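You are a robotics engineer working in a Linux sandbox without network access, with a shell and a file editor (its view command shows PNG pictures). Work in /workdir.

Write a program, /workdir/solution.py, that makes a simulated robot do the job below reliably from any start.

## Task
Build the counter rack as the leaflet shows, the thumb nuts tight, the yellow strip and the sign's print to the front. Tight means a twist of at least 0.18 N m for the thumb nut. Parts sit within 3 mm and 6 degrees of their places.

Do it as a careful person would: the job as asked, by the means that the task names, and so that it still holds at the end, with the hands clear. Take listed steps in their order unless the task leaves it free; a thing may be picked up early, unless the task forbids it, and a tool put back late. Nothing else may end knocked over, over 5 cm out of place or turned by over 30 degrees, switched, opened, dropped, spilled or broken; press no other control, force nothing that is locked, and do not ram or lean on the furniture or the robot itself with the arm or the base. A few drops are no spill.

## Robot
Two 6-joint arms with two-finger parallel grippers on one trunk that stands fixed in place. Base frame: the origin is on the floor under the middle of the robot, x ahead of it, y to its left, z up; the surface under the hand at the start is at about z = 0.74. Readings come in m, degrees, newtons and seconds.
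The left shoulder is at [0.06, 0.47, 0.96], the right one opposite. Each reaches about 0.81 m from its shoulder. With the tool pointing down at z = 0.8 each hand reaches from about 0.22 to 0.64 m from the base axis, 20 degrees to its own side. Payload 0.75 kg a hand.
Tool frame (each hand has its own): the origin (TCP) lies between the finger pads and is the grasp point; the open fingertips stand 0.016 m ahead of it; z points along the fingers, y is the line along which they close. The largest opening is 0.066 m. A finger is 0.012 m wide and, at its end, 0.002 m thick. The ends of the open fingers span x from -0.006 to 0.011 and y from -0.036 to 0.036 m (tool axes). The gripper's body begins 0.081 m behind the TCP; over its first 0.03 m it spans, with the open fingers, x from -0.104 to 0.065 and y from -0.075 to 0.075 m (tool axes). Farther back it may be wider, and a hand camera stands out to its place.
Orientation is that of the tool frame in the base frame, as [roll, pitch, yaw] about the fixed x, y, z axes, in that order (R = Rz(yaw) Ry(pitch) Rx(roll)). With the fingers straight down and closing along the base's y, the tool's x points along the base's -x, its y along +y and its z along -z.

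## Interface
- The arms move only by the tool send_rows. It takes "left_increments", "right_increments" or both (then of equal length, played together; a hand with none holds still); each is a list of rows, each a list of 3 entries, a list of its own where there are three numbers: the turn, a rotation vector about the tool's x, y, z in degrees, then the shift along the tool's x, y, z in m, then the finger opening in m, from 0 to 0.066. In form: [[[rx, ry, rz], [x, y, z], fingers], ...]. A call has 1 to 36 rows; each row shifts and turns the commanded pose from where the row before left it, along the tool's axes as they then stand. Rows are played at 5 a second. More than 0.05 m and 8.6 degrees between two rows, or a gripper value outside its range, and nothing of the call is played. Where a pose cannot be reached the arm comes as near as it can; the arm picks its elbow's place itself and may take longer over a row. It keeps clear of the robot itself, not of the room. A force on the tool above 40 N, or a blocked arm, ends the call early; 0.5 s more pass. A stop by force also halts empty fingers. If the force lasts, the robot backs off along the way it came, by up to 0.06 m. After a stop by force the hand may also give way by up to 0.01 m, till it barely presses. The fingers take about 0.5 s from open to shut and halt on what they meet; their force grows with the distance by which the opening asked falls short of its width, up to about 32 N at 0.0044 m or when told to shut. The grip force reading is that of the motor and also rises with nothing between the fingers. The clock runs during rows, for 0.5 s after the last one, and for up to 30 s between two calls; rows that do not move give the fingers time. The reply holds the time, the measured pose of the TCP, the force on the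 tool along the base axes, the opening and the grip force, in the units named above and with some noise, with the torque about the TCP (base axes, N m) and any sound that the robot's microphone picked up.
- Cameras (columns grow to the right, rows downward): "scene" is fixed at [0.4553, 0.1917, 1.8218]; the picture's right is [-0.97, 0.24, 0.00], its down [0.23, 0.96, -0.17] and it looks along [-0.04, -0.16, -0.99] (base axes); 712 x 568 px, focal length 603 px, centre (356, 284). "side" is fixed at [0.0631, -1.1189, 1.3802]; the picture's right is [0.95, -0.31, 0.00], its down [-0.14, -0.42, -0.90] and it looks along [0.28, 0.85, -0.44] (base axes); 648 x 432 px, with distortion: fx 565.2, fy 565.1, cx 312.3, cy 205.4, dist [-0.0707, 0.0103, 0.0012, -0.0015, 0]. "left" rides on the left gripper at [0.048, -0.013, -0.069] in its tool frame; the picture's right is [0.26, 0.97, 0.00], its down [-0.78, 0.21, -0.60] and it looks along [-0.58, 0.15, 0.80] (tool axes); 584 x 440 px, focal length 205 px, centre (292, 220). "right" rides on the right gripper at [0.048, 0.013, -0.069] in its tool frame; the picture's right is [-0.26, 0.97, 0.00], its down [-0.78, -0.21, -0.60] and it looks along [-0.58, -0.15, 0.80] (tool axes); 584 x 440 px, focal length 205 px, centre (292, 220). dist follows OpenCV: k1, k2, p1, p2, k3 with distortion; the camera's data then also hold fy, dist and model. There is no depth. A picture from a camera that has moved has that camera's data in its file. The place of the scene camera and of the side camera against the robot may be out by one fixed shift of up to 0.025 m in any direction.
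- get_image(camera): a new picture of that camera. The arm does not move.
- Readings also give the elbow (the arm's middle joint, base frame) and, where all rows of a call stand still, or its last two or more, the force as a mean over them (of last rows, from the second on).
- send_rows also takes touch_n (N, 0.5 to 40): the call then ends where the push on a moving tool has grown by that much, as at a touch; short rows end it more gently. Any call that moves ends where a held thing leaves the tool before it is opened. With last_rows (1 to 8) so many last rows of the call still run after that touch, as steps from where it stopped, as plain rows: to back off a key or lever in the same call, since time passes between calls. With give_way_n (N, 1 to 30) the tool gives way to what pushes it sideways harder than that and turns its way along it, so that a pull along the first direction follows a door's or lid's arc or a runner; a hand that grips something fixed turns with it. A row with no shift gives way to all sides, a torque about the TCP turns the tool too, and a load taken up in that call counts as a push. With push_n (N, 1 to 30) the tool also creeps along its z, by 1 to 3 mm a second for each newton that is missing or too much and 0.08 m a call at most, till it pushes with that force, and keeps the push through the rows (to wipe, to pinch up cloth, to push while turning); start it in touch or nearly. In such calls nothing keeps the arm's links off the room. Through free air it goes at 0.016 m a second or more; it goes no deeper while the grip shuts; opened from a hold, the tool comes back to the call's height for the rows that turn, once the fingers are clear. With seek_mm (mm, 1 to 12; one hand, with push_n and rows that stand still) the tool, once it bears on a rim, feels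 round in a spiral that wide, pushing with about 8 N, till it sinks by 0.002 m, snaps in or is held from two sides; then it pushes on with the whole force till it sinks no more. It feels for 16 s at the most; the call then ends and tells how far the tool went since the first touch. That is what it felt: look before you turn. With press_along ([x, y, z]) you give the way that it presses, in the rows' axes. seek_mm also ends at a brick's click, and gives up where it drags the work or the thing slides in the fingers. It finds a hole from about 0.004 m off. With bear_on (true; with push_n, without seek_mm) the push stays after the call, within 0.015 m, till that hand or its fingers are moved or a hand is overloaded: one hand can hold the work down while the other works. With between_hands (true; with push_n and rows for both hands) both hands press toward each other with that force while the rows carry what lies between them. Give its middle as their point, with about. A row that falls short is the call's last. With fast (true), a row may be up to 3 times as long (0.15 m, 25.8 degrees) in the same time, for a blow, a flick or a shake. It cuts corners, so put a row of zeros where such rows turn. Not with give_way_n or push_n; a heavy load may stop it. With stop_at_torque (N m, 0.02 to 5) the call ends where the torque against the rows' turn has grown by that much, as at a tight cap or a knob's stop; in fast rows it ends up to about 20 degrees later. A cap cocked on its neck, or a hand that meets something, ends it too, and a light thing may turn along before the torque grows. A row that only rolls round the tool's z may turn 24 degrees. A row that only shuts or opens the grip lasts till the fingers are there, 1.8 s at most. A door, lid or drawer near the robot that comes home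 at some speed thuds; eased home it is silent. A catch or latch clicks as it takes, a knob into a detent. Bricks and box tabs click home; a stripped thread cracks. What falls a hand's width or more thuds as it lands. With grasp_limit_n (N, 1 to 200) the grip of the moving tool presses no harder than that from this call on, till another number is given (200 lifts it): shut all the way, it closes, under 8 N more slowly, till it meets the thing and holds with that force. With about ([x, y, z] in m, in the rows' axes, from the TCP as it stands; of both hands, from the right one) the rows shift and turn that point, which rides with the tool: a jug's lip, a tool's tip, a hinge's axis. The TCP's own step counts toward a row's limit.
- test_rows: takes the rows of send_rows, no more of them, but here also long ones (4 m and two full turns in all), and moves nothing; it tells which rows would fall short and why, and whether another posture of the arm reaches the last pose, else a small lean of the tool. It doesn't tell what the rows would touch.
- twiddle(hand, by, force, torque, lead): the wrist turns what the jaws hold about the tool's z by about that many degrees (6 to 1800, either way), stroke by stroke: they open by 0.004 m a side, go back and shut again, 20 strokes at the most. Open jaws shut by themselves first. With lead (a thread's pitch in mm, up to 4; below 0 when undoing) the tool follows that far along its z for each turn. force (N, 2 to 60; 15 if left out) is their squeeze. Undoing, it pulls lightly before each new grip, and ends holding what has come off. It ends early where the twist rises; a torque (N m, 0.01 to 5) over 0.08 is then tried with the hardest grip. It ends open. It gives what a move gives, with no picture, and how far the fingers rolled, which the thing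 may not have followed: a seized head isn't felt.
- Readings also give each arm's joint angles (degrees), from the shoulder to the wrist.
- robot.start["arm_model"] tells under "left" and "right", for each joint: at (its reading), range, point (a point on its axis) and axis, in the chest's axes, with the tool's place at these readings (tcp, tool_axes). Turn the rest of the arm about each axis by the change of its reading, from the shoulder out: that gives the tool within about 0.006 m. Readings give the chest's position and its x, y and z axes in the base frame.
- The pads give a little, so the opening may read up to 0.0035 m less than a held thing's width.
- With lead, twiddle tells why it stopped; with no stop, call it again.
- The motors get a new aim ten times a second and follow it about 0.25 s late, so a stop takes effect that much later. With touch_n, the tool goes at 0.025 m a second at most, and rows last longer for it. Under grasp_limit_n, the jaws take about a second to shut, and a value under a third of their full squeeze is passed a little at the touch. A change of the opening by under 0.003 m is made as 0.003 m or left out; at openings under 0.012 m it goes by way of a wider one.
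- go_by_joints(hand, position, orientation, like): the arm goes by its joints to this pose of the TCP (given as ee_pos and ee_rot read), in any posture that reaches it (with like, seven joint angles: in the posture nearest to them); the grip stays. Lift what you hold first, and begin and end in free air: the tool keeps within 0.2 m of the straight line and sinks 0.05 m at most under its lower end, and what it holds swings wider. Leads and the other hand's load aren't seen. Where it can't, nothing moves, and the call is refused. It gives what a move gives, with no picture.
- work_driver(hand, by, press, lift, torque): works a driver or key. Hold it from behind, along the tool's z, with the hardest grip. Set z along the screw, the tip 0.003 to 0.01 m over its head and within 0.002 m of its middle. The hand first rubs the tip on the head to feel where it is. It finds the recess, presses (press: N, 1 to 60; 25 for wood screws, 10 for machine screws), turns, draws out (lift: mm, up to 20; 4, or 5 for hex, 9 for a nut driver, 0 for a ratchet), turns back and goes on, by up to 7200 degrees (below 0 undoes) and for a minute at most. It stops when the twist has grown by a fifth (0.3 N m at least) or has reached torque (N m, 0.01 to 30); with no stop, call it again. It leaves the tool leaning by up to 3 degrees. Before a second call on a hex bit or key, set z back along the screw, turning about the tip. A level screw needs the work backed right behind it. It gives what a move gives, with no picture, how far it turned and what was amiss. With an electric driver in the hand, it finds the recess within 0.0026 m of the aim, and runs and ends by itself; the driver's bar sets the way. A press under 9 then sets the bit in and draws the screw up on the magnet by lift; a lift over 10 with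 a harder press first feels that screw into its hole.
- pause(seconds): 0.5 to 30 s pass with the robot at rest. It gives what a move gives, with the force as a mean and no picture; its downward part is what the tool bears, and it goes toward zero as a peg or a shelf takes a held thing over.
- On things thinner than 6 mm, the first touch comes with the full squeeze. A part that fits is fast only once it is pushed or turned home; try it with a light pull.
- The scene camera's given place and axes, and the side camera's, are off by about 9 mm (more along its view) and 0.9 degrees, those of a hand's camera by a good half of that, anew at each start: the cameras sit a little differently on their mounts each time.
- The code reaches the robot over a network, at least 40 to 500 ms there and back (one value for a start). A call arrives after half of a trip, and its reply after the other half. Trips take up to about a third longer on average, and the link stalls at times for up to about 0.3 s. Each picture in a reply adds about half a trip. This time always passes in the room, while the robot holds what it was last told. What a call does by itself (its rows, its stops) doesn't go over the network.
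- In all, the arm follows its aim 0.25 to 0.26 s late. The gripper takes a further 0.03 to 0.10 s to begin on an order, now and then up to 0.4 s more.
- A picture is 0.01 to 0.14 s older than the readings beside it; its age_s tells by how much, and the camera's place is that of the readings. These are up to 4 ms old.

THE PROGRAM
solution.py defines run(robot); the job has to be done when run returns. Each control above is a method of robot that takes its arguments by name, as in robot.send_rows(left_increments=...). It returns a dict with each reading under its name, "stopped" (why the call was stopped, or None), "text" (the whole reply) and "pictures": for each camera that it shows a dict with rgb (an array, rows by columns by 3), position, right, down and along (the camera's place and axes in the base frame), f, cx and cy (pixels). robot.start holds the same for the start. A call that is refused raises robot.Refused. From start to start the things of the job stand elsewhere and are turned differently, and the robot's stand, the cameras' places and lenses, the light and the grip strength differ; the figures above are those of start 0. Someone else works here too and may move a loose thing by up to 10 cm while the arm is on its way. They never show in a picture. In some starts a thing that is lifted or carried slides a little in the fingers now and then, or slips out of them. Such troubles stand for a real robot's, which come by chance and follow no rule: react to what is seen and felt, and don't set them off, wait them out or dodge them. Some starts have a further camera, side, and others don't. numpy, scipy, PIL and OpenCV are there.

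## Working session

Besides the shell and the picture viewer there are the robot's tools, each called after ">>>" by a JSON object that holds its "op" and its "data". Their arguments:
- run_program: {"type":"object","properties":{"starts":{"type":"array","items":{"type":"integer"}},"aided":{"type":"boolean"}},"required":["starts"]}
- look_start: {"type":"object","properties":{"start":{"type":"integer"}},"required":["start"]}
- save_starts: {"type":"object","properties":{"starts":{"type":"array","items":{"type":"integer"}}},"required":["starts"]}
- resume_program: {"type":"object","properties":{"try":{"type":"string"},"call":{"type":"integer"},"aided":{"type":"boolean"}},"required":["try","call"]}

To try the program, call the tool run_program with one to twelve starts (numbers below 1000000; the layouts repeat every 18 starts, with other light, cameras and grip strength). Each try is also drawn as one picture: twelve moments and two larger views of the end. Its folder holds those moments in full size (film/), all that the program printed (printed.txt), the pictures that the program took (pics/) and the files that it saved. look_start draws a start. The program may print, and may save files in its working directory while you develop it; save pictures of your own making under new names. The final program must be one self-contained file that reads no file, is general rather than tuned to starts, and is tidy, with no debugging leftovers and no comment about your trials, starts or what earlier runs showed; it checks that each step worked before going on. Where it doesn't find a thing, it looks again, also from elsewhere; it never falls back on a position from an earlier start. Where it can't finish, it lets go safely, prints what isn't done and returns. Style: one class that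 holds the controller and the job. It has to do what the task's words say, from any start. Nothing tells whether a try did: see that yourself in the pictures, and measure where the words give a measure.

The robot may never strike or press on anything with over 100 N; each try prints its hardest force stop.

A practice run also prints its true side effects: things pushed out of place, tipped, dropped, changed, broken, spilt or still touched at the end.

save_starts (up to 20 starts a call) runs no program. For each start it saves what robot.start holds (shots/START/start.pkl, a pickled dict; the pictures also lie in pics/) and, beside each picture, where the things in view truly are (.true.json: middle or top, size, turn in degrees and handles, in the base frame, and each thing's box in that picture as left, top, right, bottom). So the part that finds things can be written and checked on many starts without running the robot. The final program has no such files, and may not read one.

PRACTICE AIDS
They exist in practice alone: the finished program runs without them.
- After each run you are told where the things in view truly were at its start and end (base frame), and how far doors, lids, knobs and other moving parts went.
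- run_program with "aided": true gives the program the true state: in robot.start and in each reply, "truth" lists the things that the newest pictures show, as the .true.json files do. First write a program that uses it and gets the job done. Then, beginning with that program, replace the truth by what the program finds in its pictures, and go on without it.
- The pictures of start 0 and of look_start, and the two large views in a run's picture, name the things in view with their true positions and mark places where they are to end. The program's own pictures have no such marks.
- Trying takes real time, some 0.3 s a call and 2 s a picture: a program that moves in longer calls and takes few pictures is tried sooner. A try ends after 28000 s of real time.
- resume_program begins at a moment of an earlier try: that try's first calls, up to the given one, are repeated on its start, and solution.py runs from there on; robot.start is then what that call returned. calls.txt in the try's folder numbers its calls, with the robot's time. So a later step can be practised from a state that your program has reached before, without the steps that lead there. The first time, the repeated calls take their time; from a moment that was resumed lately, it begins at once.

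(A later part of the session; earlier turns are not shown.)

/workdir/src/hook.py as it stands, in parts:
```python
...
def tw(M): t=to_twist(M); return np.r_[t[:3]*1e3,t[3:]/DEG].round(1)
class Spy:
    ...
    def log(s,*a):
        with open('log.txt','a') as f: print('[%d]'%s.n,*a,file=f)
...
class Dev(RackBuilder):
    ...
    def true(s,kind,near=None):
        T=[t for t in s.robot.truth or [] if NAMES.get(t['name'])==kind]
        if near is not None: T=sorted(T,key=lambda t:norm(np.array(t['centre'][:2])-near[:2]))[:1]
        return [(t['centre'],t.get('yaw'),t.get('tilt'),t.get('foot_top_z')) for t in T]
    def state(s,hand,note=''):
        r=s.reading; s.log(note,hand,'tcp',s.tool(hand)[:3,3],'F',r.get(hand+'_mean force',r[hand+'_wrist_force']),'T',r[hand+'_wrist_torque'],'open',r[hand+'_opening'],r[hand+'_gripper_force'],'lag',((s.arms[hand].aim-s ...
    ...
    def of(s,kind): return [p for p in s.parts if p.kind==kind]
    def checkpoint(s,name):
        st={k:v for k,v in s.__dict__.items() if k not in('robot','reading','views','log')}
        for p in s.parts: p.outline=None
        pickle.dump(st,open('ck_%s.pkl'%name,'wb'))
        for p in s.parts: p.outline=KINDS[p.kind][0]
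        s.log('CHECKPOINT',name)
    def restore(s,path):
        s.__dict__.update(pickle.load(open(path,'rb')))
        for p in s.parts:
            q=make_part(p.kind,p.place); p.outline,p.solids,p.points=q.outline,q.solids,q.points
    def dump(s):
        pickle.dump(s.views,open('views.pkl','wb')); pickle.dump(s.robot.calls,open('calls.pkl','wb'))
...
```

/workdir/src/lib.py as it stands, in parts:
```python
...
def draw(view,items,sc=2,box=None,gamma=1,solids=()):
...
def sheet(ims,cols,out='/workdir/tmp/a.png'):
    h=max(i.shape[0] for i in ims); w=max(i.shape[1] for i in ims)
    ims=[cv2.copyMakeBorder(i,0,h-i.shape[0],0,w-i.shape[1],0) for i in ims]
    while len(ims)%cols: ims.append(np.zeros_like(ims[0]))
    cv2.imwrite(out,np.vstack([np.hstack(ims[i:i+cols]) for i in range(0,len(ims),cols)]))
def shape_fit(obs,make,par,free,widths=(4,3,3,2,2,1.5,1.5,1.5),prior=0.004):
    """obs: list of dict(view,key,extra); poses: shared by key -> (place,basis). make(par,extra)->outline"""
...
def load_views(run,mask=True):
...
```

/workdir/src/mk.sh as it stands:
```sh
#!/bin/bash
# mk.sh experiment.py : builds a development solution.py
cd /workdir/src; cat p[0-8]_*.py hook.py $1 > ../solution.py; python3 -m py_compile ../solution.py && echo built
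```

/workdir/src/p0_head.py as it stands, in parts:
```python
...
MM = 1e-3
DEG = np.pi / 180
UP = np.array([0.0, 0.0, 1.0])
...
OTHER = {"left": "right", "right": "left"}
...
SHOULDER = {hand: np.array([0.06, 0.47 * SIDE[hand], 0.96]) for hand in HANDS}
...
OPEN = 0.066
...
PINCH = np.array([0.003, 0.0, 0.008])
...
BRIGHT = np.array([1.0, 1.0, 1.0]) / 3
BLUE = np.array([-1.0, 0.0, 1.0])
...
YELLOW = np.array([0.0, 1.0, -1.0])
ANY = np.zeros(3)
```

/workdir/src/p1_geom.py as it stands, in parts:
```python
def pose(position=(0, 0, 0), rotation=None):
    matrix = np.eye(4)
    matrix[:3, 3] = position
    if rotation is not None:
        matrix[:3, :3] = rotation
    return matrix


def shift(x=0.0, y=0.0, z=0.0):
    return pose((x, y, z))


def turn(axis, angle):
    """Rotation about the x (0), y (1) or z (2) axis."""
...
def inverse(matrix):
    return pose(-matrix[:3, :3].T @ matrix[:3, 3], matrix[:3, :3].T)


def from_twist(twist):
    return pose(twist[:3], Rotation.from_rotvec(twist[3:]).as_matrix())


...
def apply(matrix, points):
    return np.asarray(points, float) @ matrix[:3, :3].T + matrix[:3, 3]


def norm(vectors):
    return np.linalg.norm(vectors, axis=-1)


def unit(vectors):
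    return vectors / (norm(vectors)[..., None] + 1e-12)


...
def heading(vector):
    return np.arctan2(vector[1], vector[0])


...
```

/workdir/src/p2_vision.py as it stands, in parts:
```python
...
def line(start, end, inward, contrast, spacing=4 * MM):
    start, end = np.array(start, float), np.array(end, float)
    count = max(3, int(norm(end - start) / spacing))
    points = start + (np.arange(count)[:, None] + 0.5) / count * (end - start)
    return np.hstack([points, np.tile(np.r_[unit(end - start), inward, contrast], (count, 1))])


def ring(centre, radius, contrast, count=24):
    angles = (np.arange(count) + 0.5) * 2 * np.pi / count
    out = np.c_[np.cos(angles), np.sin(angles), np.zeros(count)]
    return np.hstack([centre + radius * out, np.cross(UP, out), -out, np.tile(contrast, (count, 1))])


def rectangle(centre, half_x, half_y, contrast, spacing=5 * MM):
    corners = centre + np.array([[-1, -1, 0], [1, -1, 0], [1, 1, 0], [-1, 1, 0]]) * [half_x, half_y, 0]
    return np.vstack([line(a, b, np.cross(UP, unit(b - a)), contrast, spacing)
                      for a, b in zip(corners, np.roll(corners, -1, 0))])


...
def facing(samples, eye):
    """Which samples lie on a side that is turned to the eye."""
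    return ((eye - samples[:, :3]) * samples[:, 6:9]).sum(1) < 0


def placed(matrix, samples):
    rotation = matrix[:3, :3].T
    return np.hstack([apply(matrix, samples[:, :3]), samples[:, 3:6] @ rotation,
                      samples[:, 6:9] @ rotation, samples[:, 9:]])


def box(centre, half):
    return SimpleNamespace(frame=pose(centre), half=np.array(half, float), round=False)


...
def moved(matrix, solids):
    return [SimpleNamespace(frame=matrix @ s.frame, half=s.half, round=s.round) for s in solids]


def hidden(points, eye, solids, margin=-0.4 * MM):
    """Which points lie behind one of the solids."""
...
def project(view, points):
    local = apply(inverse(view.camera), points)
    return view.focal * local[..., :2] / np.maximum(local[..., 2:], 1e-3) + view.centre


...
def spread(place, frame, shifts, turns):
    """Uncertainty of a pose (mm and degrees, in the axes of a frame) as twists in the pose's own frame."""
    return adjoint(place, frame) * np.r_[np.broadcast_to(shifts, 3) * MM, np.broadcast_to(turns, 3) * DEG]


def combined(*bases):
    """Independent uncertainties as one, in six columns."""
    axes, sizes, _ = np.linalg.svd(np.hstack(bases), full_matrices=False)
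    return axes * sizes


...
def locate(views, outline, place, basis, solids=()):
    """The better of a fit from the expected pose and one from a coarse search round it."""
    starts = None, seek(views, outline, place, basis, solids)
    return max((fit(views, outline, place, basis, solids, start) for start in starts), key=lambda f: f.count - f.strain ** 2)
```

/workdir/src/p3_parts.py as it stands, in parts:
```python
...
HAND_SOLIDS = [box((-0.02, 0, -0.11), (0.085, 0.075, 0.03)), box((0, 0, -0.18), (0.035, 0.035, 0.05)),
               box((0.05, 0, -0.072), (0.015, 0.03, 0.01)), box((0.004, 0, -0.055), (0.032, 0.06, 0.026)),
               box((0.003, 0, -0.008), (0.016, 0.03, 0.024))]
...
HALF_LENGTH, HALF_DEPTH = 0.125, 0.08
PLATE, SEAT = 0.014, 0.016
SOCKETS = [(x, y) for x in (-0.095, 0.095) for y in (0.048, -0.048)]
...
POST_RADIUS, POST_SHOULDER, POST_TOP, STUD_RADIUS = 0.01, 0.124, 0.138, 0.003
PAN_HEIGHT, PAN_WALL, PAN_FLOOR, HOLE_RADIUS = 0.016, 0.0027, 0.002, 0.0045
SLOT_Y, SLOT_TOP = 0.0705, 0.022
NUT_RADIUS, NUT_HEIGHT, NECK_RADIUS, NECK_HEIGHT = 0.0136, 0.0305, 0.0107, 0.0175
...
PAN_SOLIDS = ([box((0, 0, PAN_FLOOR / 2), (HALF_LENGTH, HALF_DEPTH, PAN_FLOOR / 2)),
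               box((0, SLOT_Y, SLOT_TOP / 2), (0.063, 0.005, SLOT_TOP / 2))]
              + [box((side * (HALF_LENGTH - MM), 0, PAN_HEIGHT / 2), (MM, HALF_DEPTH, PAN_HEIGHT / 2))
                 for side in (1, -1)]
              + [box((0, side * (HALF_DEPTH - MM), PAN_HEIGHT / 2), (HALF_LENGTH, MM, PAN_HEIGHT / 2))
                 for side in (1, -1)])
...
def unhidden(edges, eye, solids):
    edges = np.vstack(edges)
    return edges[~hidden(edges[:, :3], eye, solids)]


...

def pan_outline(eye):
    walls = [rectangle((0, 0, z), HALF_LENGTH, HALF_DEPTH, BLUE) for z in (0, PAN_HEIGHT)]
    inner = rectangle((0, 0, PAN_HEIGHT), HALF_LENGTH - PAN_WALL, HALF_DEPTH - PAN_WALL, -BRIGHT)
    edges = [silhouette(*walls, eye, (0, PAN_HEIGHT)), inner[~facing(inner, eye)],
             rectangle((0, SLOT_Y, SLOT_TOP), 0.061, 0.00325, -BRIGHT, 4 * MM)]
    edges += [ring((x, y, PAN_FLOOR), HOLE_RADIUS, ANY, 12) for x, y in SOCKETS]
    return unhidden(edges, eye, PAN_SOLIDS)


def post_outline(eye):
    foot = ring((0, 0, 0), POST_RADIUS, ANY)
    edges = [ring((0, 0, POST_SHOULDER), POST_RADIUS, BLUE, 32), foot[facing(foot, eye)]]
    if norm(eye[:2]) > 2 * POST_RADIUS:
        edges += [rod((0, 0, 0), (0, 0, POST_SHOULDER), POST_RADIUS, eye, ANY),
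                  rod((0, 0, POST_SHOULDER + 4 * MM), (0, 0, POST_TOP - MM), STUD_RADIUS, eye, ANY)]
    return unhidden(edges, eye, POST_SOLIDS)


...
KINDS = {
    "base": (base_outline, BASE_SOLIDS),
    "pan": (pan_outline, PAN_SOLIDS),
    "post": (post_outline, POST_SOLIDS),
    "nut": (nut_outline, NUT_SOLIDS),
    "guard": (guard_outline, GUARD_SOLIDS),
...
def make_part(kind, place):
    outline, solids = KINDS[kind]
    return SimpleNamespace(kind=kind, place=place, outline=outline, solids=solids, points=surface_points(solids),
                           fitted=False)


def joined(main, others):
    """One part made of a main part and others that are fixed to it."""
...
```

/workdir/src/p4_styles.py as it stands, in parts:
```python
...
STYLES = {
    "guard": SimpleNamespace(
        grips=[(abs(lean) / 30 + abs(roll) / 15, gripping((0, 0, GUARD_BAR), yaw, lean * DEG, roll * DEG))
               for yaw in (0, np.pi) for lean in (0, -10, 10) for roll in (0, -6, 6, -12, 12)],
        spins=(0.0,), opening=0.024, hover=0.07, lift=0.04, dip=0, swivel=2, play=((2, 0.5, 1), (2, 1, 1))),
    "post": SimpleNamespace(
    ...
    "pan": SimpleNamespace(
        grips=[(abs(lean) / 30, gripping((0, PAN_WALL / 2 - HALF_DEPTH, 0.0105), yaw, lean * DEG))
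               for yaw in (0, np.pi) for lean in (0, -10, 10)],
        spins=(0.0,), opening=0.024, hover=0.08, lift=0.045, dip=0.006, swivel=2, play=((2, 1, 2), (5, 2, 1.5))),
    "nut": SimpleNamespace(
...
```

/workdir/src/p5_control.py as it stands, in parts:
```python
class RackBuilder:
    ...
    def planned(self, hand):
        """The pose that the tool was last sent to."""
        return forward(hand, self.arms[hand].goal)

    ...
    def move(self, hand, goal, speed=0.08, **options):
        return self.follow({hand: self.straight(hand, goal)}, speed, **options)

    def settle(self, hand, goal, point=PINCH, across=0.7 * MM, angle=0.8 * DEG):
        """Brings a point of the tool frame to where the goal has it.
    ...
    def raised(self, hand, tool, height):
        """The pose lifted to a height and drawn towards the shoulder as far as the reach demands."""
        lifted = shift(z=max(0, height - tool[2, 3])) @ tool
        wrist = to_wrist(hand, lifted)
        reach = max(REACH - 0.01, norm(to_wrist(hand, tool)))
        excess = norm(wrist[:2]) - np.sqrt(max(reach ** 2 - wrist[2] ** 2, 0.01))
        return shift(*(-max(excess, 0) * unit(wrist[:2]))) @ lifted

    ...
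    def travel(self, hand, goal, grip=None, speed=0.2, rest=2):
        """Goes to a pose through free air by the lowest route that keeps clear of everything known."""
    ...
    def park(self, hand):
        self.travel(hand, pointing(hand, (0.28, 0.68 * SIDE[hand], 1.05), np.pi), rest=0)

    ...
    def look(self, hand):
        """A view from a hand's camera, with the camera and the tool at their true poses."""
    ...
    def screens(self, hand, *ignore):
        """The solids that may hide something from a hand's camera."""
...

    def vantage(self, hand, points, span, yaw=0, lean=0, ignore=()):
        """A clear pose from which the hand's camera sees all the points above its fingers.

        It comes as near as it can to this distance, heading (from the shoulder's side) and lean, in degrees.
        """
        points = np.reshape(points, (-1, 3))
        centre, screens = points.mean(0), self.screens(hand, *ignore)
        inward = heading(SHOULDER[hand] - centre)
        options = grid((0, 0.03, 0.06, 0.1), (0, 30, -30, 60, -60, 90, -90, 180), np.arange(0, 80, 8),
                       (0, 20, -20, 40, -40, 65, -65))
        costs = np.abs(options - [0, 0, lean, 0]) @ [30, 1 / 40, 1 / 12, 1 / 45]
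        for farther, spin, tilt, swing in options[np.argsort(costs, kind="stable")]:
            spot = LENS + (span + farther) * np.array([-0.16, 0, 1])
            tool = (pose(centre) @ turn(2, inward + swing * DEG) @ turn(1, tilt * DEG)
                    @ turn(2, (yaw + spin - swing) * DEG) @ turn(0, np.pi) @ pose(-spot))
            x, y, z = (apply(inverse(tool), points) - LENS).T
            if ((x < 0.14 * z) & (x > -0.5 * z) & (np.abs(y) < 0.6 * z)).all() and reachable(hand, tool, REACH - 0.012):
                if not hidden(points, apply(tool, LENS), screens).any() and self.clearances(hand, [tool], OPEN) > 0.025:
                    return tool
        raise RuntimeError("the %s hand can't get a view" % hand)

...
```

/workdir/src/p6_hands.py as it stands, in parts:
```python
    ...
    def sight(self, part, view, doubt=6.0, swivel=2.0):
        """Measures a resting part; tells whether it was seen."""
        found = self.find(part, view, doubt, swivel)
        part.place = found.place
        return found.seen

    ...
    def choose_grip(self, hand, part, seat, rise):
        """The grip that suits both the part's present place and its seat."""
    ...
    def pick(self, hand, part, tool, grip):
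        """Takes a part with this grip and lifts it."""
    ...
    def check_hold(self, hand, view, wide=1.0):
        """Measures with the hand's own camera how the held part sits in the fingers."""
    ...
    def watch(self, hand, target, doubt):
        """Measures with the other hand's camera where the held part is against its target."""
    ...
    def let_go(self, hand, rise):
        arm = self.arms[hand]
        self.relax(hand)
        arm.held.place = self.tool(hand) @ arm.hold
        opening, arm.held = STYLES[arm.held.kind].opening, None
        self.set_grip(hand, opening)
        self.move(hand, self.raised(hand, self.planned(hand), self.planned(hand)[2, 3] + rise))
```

View /workdir/tmp/a.png

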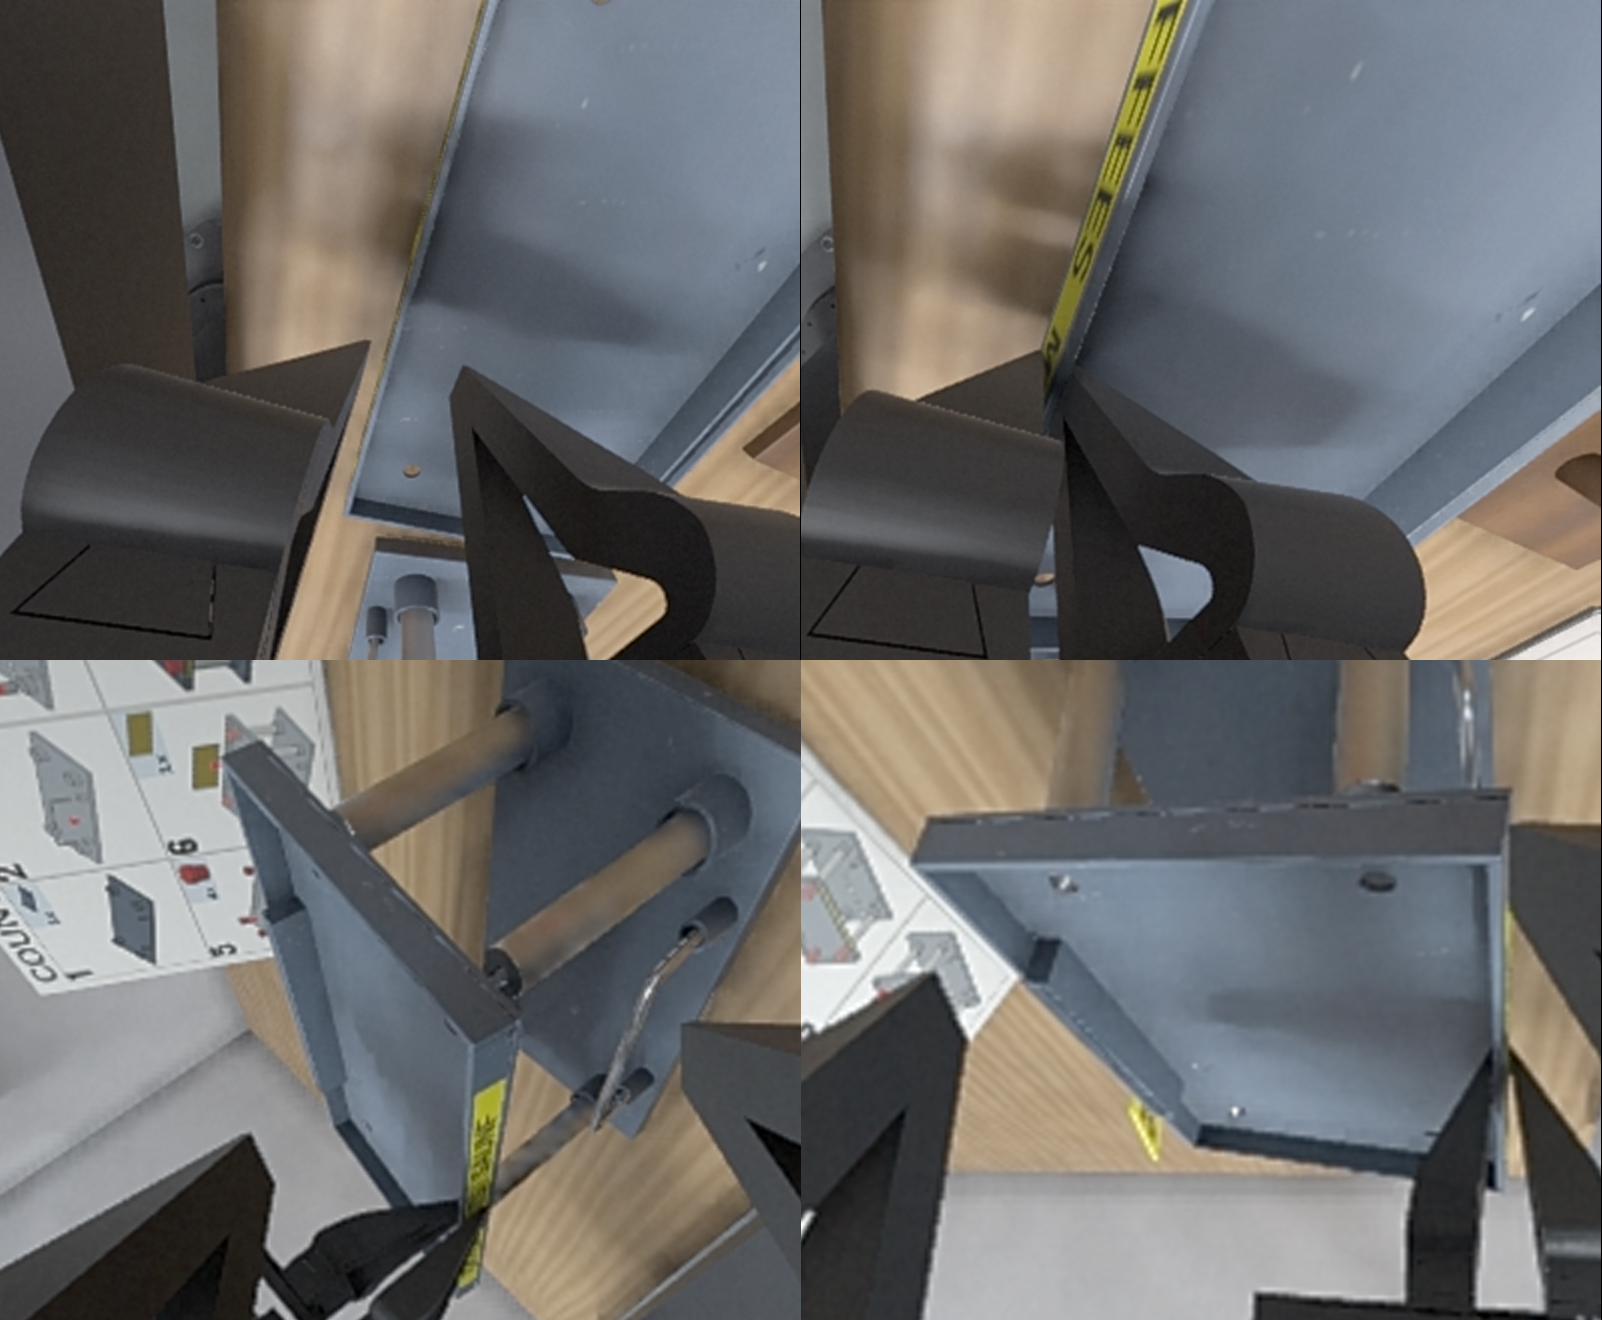

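```bash
cd /workdir/src; python3 - <<'E'
s=open('p3_parts.py').read()
a=s.index('def pan_outline'); b=s.index('def post_outline')
s=s[:a]+'''def block_outline(centre, half_x, half_y, low, high, eye, backdrop, foot):
    """A block's edges: its top is brighter than its sides and differs from the backdrop as given."""
    top, bottom = (rectangle((*centre, z), half_x, half_y, contrast) for z, contrast in ((high, BRIGHT), (low, foot)))
    near = facing(top, eye)
    top[~near, 9:] = backdrop
    return np.vstack([top, bottom[near]])


def pan_outline(eye):
    rim, floor = (rectangle((0, 0, z), HALF_LENGTH - PAN_WALL, HALF_DEPTH - PAN_WALL, sign * BRIGHT)
                  for z, sign in ((PAN_HEIGHT, -1), (PAN_FLOOR, 1)))
    far = ~facing(rim, eye)
    edges = [block_outline((0, 0), HALF_LENGTH, HALF_DEPTH, 0, PAN_HEIGHT, eye, BLUE, ANY), rim[far], floor[far],
             block_outline((0, SLOT_Y), *SLOT_HALF, PAN_FLOOR, SLOT_TOP, eye, ANY, -BRIGHT)]
    edges += [ring((x, y, PAN_FLOOR), HOLE_RADIUS, ANY, 16) for x, y in SOCKETS]
    if eye[1] < -HALF_DEPTH - 0.05 * norm(eye):
        wall = shift(0, -HALF_DEPTH, PAN_HEIGHT / 2) @ turn(0, np.pi / 2)
        edges.append(placed(wall, rectangle((0, 0, 0), *STRIP_HALF, YELLOW, 4 * MM)))
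    return unhidden(edges, eye, PAN_SOLIDS)


'''+s[b:]
s=s.replace("SLOT_Y, SLOT_TOP = 0.0705, 0.022","SLOT_Y, SLOT_TOP, SLOT_HALF, STRIP_HALF = 0.0705, 0.022, (0.0635, 0.005), (0.1, 0.006)")
s=s.replace("box((0, SLOT_Y, SLOT_TOP / 2), (0.063, 0.005, SLOT_TOP / 2))","box((0, SLOT_Y, SLOT_TOP / 2), (*SLOT_HALF, SLOT_TOP / 2))")
open('p3_parts.py','w').write(s)
E
cat > /workdir/tmp/t1.py <<'E'
import sys; sys.path.insert(0,'/workdir/src')
from lib import *
V=load_views('012_start4'); W=load_views('011_start4')
g={v.n:v for v in V}; w={v.n:v for v in W}
def tr(v,name): return [t for t in v.truth if t['name']==name]
ims=[];P={};obs=[]
for v in [g[4],g[10],g[13],g[17],g[30],g[42],w[17],w[30]]:
    d=dict((k,p) for k,p in v.parts); scr=moved(v.tools[OTHER[v.hand]],HAND_SOLIDS)
    if v.hold['left']: guess=v.tools['left']@v.hold['left'][1]
    else: guess=d['pan']
    best=None; rng=np.random.default_rng(1)
    for k in range(6):
        B=spread(guess,guess@shift(0,-.08,.01),(4,4,4),(7,1.5,1.5)); g0=guess@from_twist(B@rng.normal(size=6)*(k>0)*.7)
        f=locate([v],pan_outline,g0,B,scr)
        if best is None or f.count>best.count: best=f
        print(f.count,end=' ')
    t=tr(v,'top pan')
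    print(v.n,v.hand,best.count,round(best.share,2),apply(best.place,(0,0,.011)),round(heading(best.place[:3,0])/DEG,1),round(np.arccos(best.place[2,2])/DEG,1),[(x['centre'],x['yaw'],x.get('tilt')) for x in t])
    c=project(v,apply(best.place,(0,0,0))); c=np.clip(c,(135,110),(449,330))
    ims.append(draw(v,[(pan_outline,best.place)],2.5,(c[0]-135,c[1]-110,c[0]+135,c[1]+110),.7,scr)); P[len(P)]=(best.place,spread(best.place,best.place,2,1)); obs.append(dict(view=v,key=len(P)-1,extra=scr))
sheet(ims,3)
pickle.dump(({k:v for k,v in P.items()}),open('/workdir/tmp/panposes.pkl','wb'))
import lib
def make(par,scr,eye):
    G=pan_outline.__globals__; G['SLOT_HALF']=(par['sx'],par['sy']); G['STRIP_HALF']=(par['tx'],par['tz']); G['SLOT_Y']=par['slot']; G['SLOT_TOP']=par['top']; G['PAN_WALL']=par['wall']; G['PAN_HEIGHT']=par['h']; G['PAN_FLOOR']=par['fl']
    un=G['unhidden']; rc=G['rectangle']; ln=G['line']
    G['unhidden']=lambda e,eye,s:np.vstack(e)
    def l2(a,b,i,c,sp=0): 
        a,b=np.array(a,float),np.array(b,float); L=norm(b-a); return ln(a,b,i,c,L/(3.5 if L<.03 else 30.5))
    G['line']=l2; S=pan_outline(eye); G['unhidden']=un; G['line']=ln
    return S,~hidden(S[:,:3],eye,PAN_SOLIDS,-1.2*MM)
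shape_fit((obs,P),make,dict(sx=.0635,sy=.005,tx=.1,tz=.006,slot=.0705,top=.022,wall=.0027,h=.016,fl=.002),['sx','sy','tx','tz','slot','top','wall','h','fl'])
E
cd /workdir/tmp; python3 t1.py
```

```text
238 236 237 228 236 231 4 left 238 0.72 [0.3294 0.381  0.7483] -92.8 1.4 [([0.331, 0.383, 0.751], -93.0, 0)]
63 57 62 53 64 60 10 left 64 0.64 [0.3279 0.3896 0.7785] -92.8 9.2 [([0.328, 0.384, 0.782], -93.0, 9)]
283 285 282 273 265 292 13 right 292 0.76 [0.3404 0.1021 0.9082] -88.4 8.6 [([0.349, 0.107, 0.913], -88.0, 8)]
312 312 326 309 321 318 17 right 326 0.81 [0.3349 0.1085 0.9014] -90.7 2.8 [([0.343, 0.112, 0.907], -91.0, 3)]
275 278 266 270 279 280 30 right 280 0.74 [0.3366 0.0986 0.9088] -89.8 12.3 [([0.345, 0.103, 0.914], -90.0, 13)]
330 339 336 326 323 331 42 right 339 0.84 [0.3369 0.1019 0.9071] -90.2 1.7 [([0.344, 0.104, 0.913], -90.0, 1)]
255 240 255 254 231 248 17 right 255 0.63 [0.3512 0.1135 0.9024] -88.4 9.1 [([0.352, 0.11, 0.907], -89.0, 8)]
313 268 305 295 308 287 30 right 313 0.75 [0.3502 0.1069 0.8961] -88.7 3.6 [([0.356, 0.108, 0.899], -88.0, 4)]
sx=63.85(0.14) sy=4.84(0.05) tx=100.44(0.54) tz=5.99(0.09) slot=70.85(0.12) top=21.70(0.10) wall=0.38(0.18) h=16.98(0.06) fl=3.31(0.08)
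```

View /workdir/tmp/a.png

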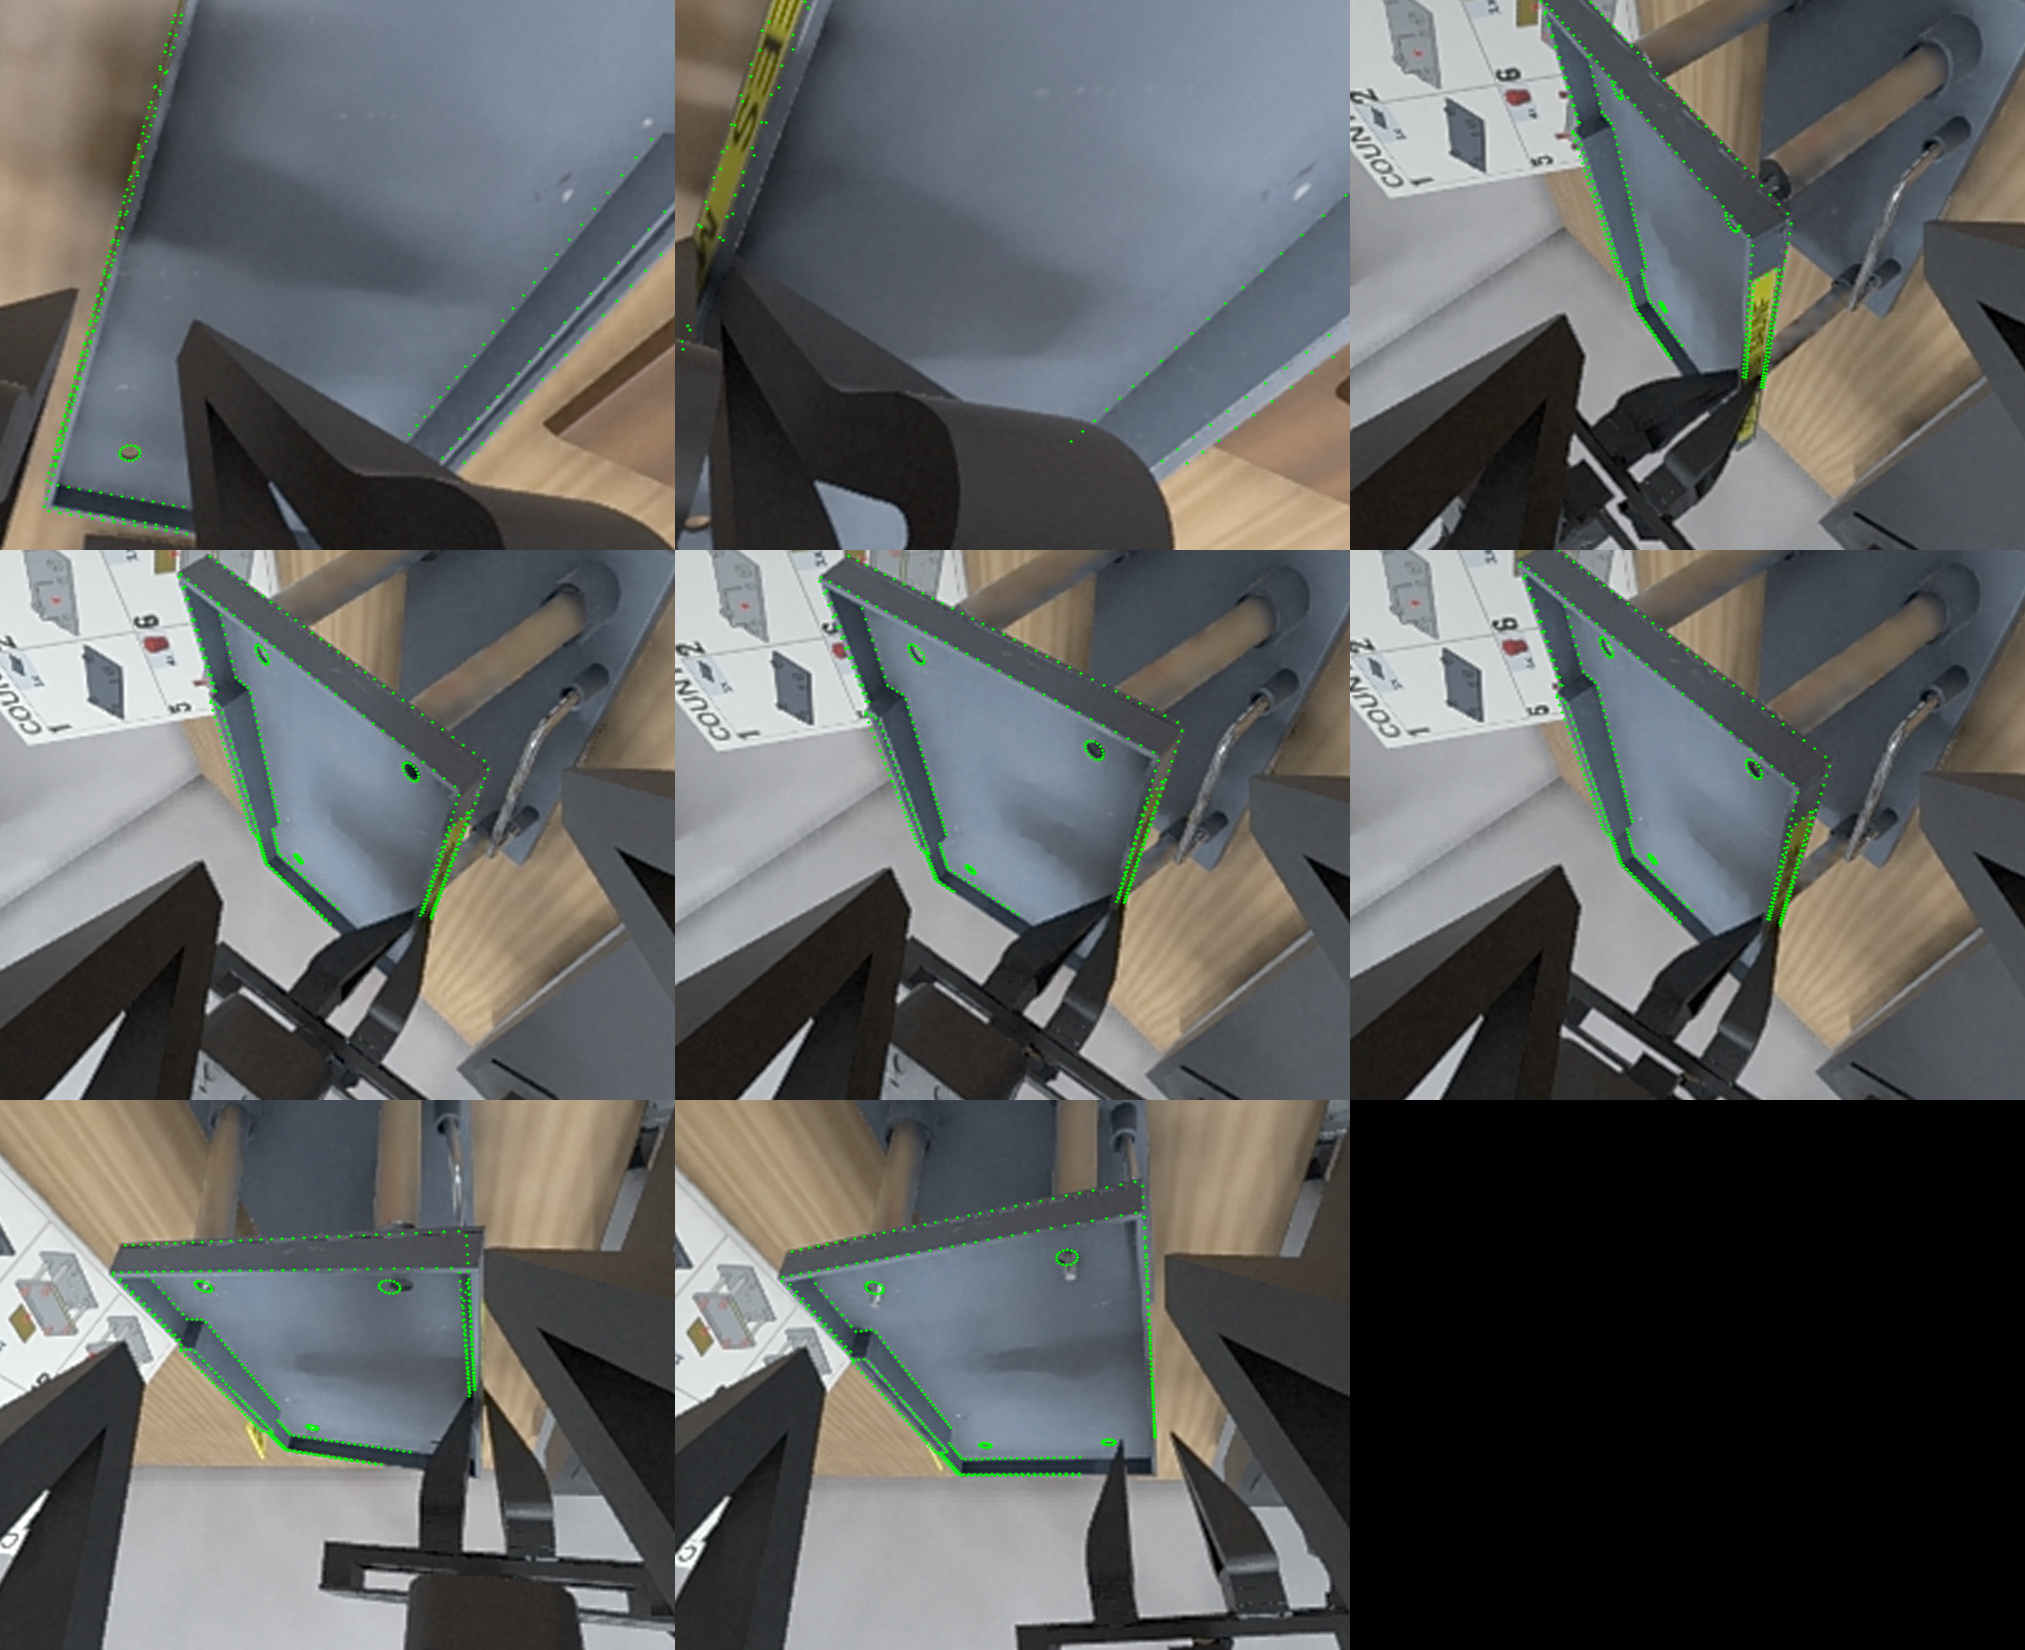

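```bash
cd /workdir/tmp; cat > t2.py <<'E'
import sys; sys.path.insert(0,'/workdir/src')
from lib import *
V=load_views('012_start4'); W=load_views('011_start4')
g={v.n:v for v in V}; w={v.n:v for v in W}
P0=pickle.load(open('panposes.pkl','rb')); vs=[g[4],g[10],g[13],g[17],g[30],g[42],w[17],w[30]]
P={k:P0[k] for k in (0,2,3,4,5,7)}; obs=[dict(view=vs[k],key=k,extra=moved(vs[k].tools[OTHER[vs[k].hand]],HAND_SOLIDS)) for k in P]
def make(p,scr,eye):
    R=lambda c,hx,hy,con,n=30: np.vstack([line(a,b,np.cross(UP,unit(b-a)),con,norm(b-a)/((n if norm(b-a)>.03 else 3)+.5)) for cs in [np.array(c)+np.array([[-1,-1,0],[1,-1,0],[1,1,0],[-1,1,0]])*[hx,hy,0]] for a,b in zip(cs,np.roll(cs,-1,0))])
    top=R((0,0,p['h']),.125,.08,BRIGHT); near=facing(top,eye); top[~near,9:]=BLUE
    bot=R((0,0,p['b']),.125,.08,ANY)[near]
    rim=R((0,0,p['h']),.125-p['wall'],.08-p['wall'],-BRIGHT)[~near]; fl=R((0,0,p['fl']),.125-p['wall'],.08-p['wall'],BRIGHT)[~near]
    st=R((0,p['slot'],p['top']),p['sx'],p['sy'],BRIGHT); n2=facing(st,eye); st[~n2,9:]=0; sb=R((0,p['slot'],p['fl']),p['sx'],p['sy'],-BRIGHT)[n2]
    E=[top,bot,rim,fl,st,sb]+[ring((np.sign(x)*p['hx'],np.sign(y)*p['hy'],p['fl']),p['r'],ANY,16) for x,y in SOCKETS]
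    if eye[1]<-.08-.05*norm(eye): E.append(placed(shift(0,-.08,p['tc'])@turn(0,np.pi/2),R((0,0,0),p['tx'],p['tz'],YELLOW)))
    S=np.vstack(E); return S,~hidden(S[:,:3],eye,PAN_SOLIDS,-1.2*MM)
par=dict(sx=.0635,sy=.005,tx=.1,tz=.006,tc=.008,slot=.0705,top=.022,wall=.0027,h=.016,fl=.002,b=0,hx=.095,hy=.048,r=.0045)
par,poses,st=shape_fit((obs,P),make,par,[k for k in par if k!='b'],widths=(2,2,1.5,1.5,1.5,1.5,1.5,1.5)); print(st)
ims=[]
for k in (3,5,7,0):
    v=vs[k]; eye=apply(inverse(poses[k]),v.camera[:3,3]); S,vis=make(par,None,eye); c=project(v,apply(poses[k],(0.05,0,0))); c=np.clip(c,(90,80),(494,360))
    ims.append(draw(v,[(lambda e:S[vis][::2],poses[k])],5,(c[0]-90,c[1]-80,c[0]+90,c[1]+80),.7))
sheet(ims,2)
E
python3 t2.py
```

```text
sx=64.31(0.17) sy=4.84(0.05) tx=99.22(0.64) tz=6.37(0.11) tc=8.41(0.14) slot=70.90(0.14) top=21.94(0.11) wall=0.32(0.18) h=17.06(0.07) fl=3.61(0.10) hx=95.88(0.11) hy=48.07(0.08) r=4.46(0.05)
[(285, 201), (435, 307), (437, 332), (437, 319), (437, 347), (403, 349)]
```

View /workdir/tmp/a.png

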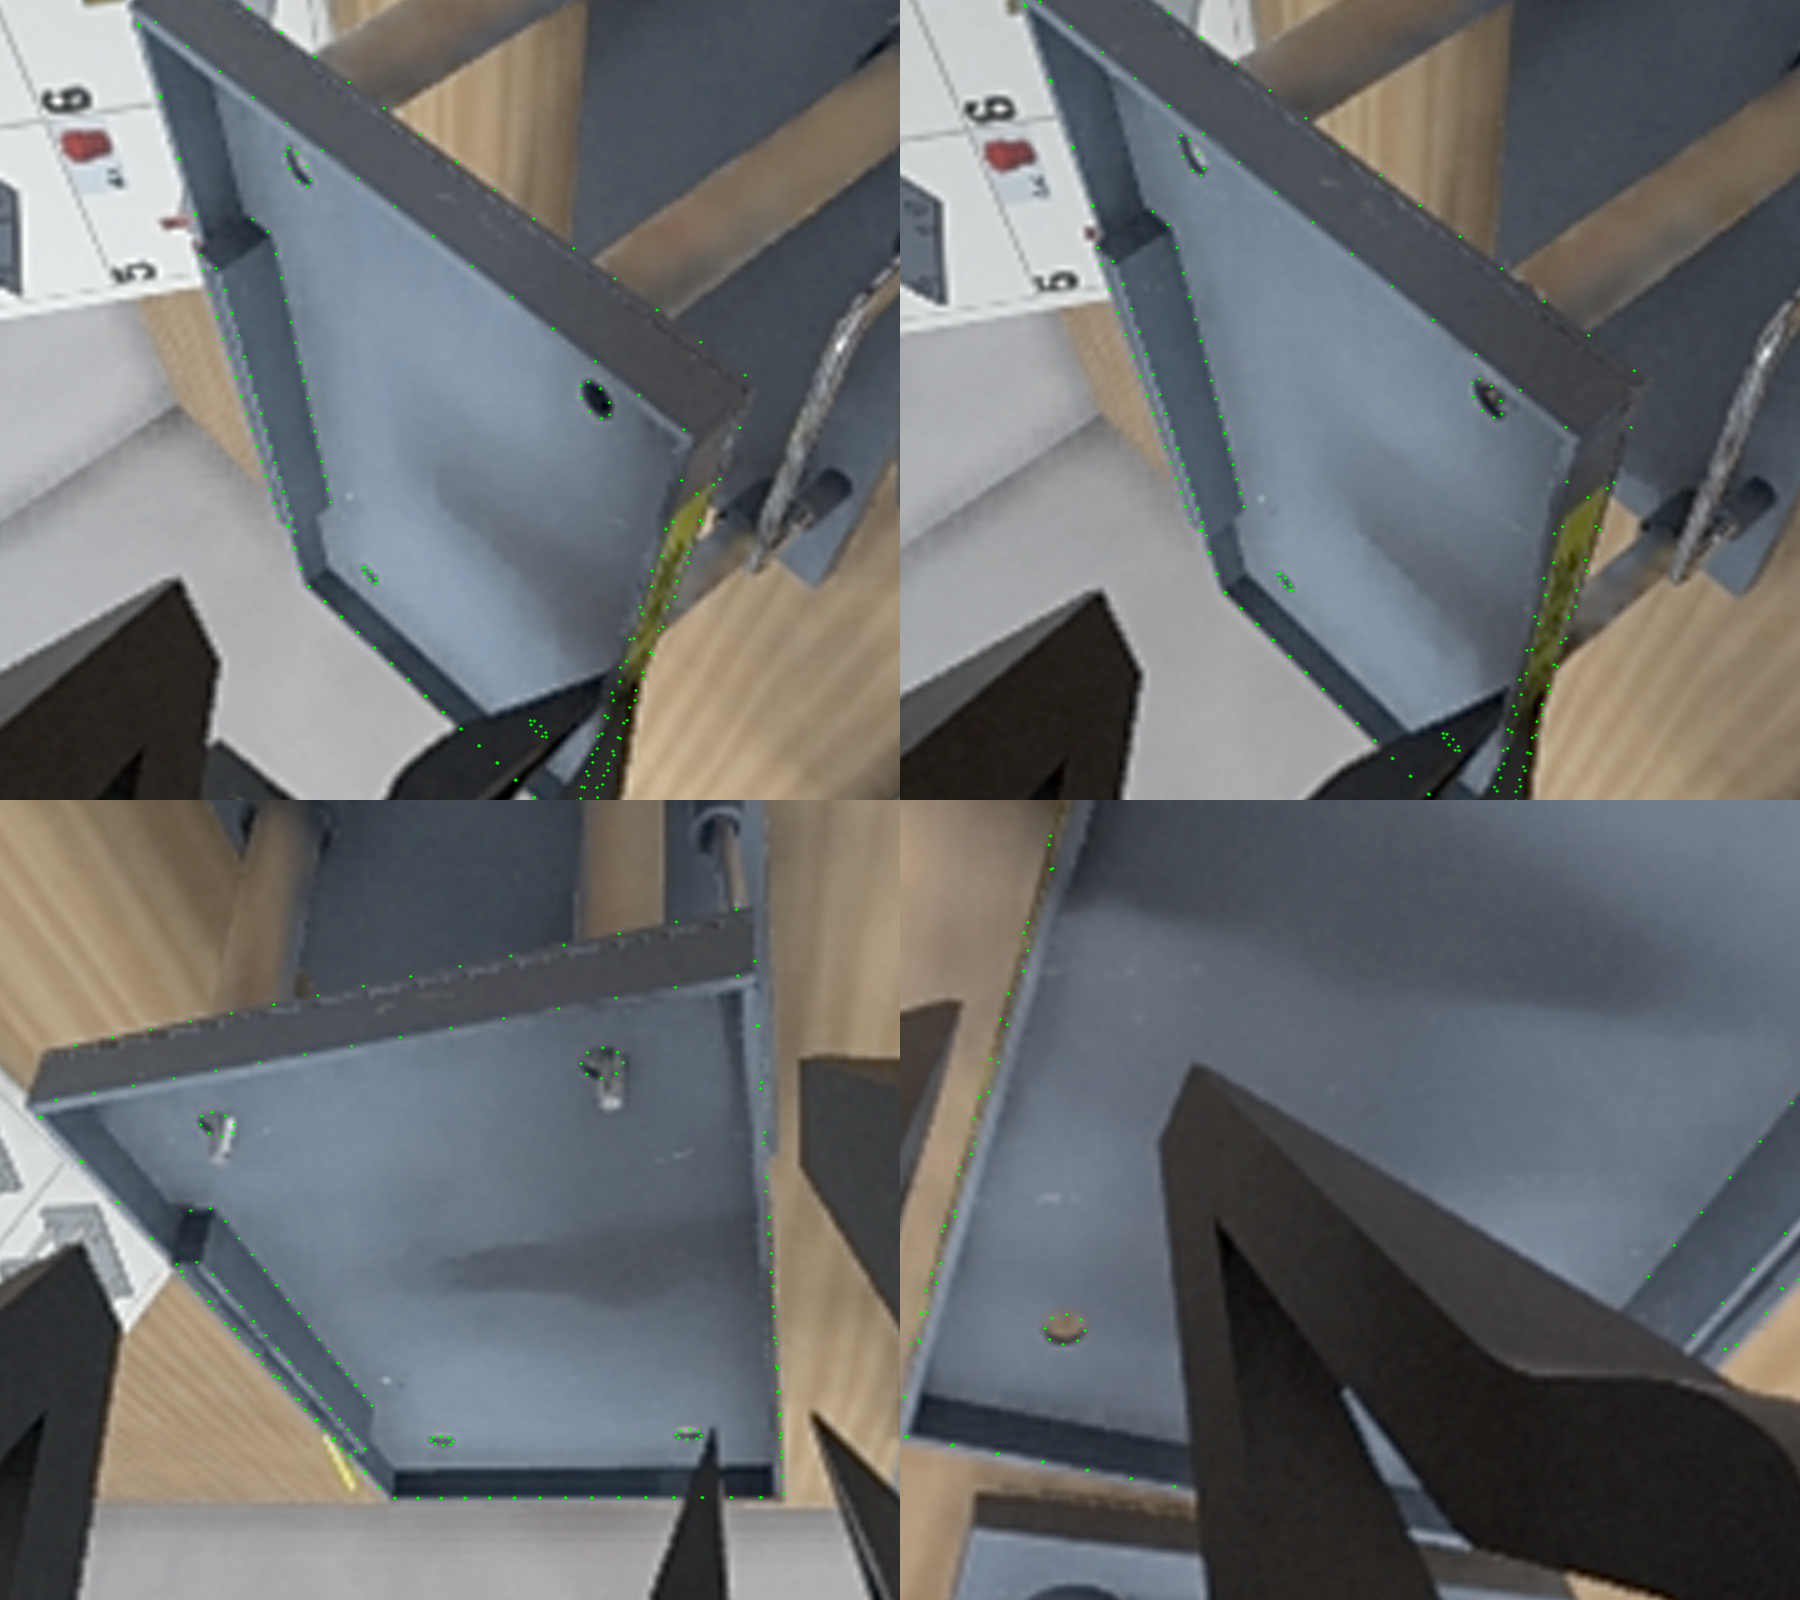

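```bash
cd /workdir/src; python3 - <<'E'
s=open('p3_parts.py').read()
s=s.replace("HOLE_RADIUS = 0.016, 0.0027, 0.002, 0.0045","HOLE_RADIUS = 0.017, 0.0028, 0.003, 0.0045")
s=s.replace("= 0.0705, 0.022, (0.0635, 0.005), (0.1, 0.006)","= 0.0708, 0.022, (0.064, 0.005), (0.1, 0.0062)")
open('p3_parts.py','w').write(s)
s=open('p5_control.py').read()
s=s.replace("def vantage(self, hand, points, span, yaw=0, lean=0, ignore=()):","def vantage(self, hand, points, span, yaw=0, lean=0, ignore=(), side=None):")
s=s.replace("        inward = heading(SHOULDER[hand] - centre)\n","        inward = heading(SHOULDER[hand] - centre if side is None else side)\n")
open('p5_control.py','w').write(s)
s=open('p4_styles.py').read()
s=s.replace("PAN_WALL / 2 - HALF_DEPTH, 0.0105)","PAN_WALL / 2 - HALF_DEPTH, 0.0115)").replace("dip=0.006","dip=0.0")
open('p4_styles.py','w').write(s)
E
cat > x5.py <<'E'
def experiment(s):
    s.restore('/workdir/runs/009_start4/ck_posts.pkl'); base=s.of('base')[0]
    for p in s.of('post')+s.of('guard'): p.place=shift(z=.002)@p.place
    h='left'; a=s.arms[h]; part=s.of('pan')[0]; s.tag='pan'
    KINDS['hand']=(None,HAND_SOLIDS); entry=.014
    local=shift(z=SEAT+POST_SHOULDER)
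    tool,seat,grip=s.choose_grip(h,part,base.place@local,entry+.012)
    ghost=make_part('hand',shift(z=.02)@seat@grip); s.parts.append(ghost)
    s.travel('right',s.vantage('right',apply(base.place,[(.125,.08,.06),(.125,-.08,.06),(.125,.08,.19),(.125,-.08,.19),(-.1,.08,.18),(.06,0,.19)]),.2,0,32),OPEN); s.parts.remove(ghost)
    v=s.look('right'); own=base.place.copy(); s.sight(base,v,4,1); ch=base.place@inverse(own); studs=[]
    for p in s.of('post'):
        p.place=ch@p.place; f=locate([v],p.outline,p.place,spread(p.place,p.place,(1,1,.2),(.3,.3,0)),s.screens('right',p)); p.place=f.place
        studs.append(apply(inverse(base.place)@p.place,(0,0,POST_TOP))); s.log('stud',studs[-1]*1e3)
    target=joined(base,s.of('post')); target.watched=base.place
    s.pick(h,part,tool,grip); s.state(h,'lifted'); s.log('true',s.true('pan'))
    f=s.check_hold(h,s.look(h),1.5)
    at=lambda z:target.place@local@shift(z=z)@inverse(a.hold)
    play=lambda w:w*spread(s.tool(h)@a.hold,s.tool(h)@pose(PINCH),*STYLES['pan'].play)
    rel=lambda:tw(inverse(target.place@local)@s.tool(h)@a.hold)
    s.travel(h,s.raised(h,at(entry+.015),at(entry+.02)[2,3])); f=s.check_hold(h,s.look(h),.5); s.watch(h,target,combined(f.doubt,spread(f.place,f.place,4,1))); s.log('rel',rel(),s.true('pan'))
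    for attempt in range(3):
        for k in range(4):
            s.move(h,at(entry+.005)); s.settle(h,at(entry+.005),a.hold[:3,3],angle=.4*DEG); s.watch(h,target,play(.3)); r=rel(); s.log('hover rel',r,s.true('pan'))
            if norm(r[:2])+abs(r[5])*1.8<1.2: break
        s.move(h,shift(z=-.005-entry-.001)@s.planned(h),0.03,rest=2); s.state(h,'down'); s.watch(h,target,play(1)); r=rel(); s.log('rel',r,s.true('pan'))
        if r[2]<3 and norm(r[3:5])<2: break
        s.move(h,shift(z=.03)@s.planned(h)); s.watch(h,target,play(1))
    else: raise RuntimeError('not in')
    s.let_go(h,.04); part.place=target.watched@local
    s.sight(part,s.look('right'),2,1); s.log(tw(inverse(target.watched)@part.place),s.true('pan'),s.true('post'))
    s.park('left'); s.park('right'); s.checkpoint('pan')
E
./mk.sh x5.py
```

```text
built
```

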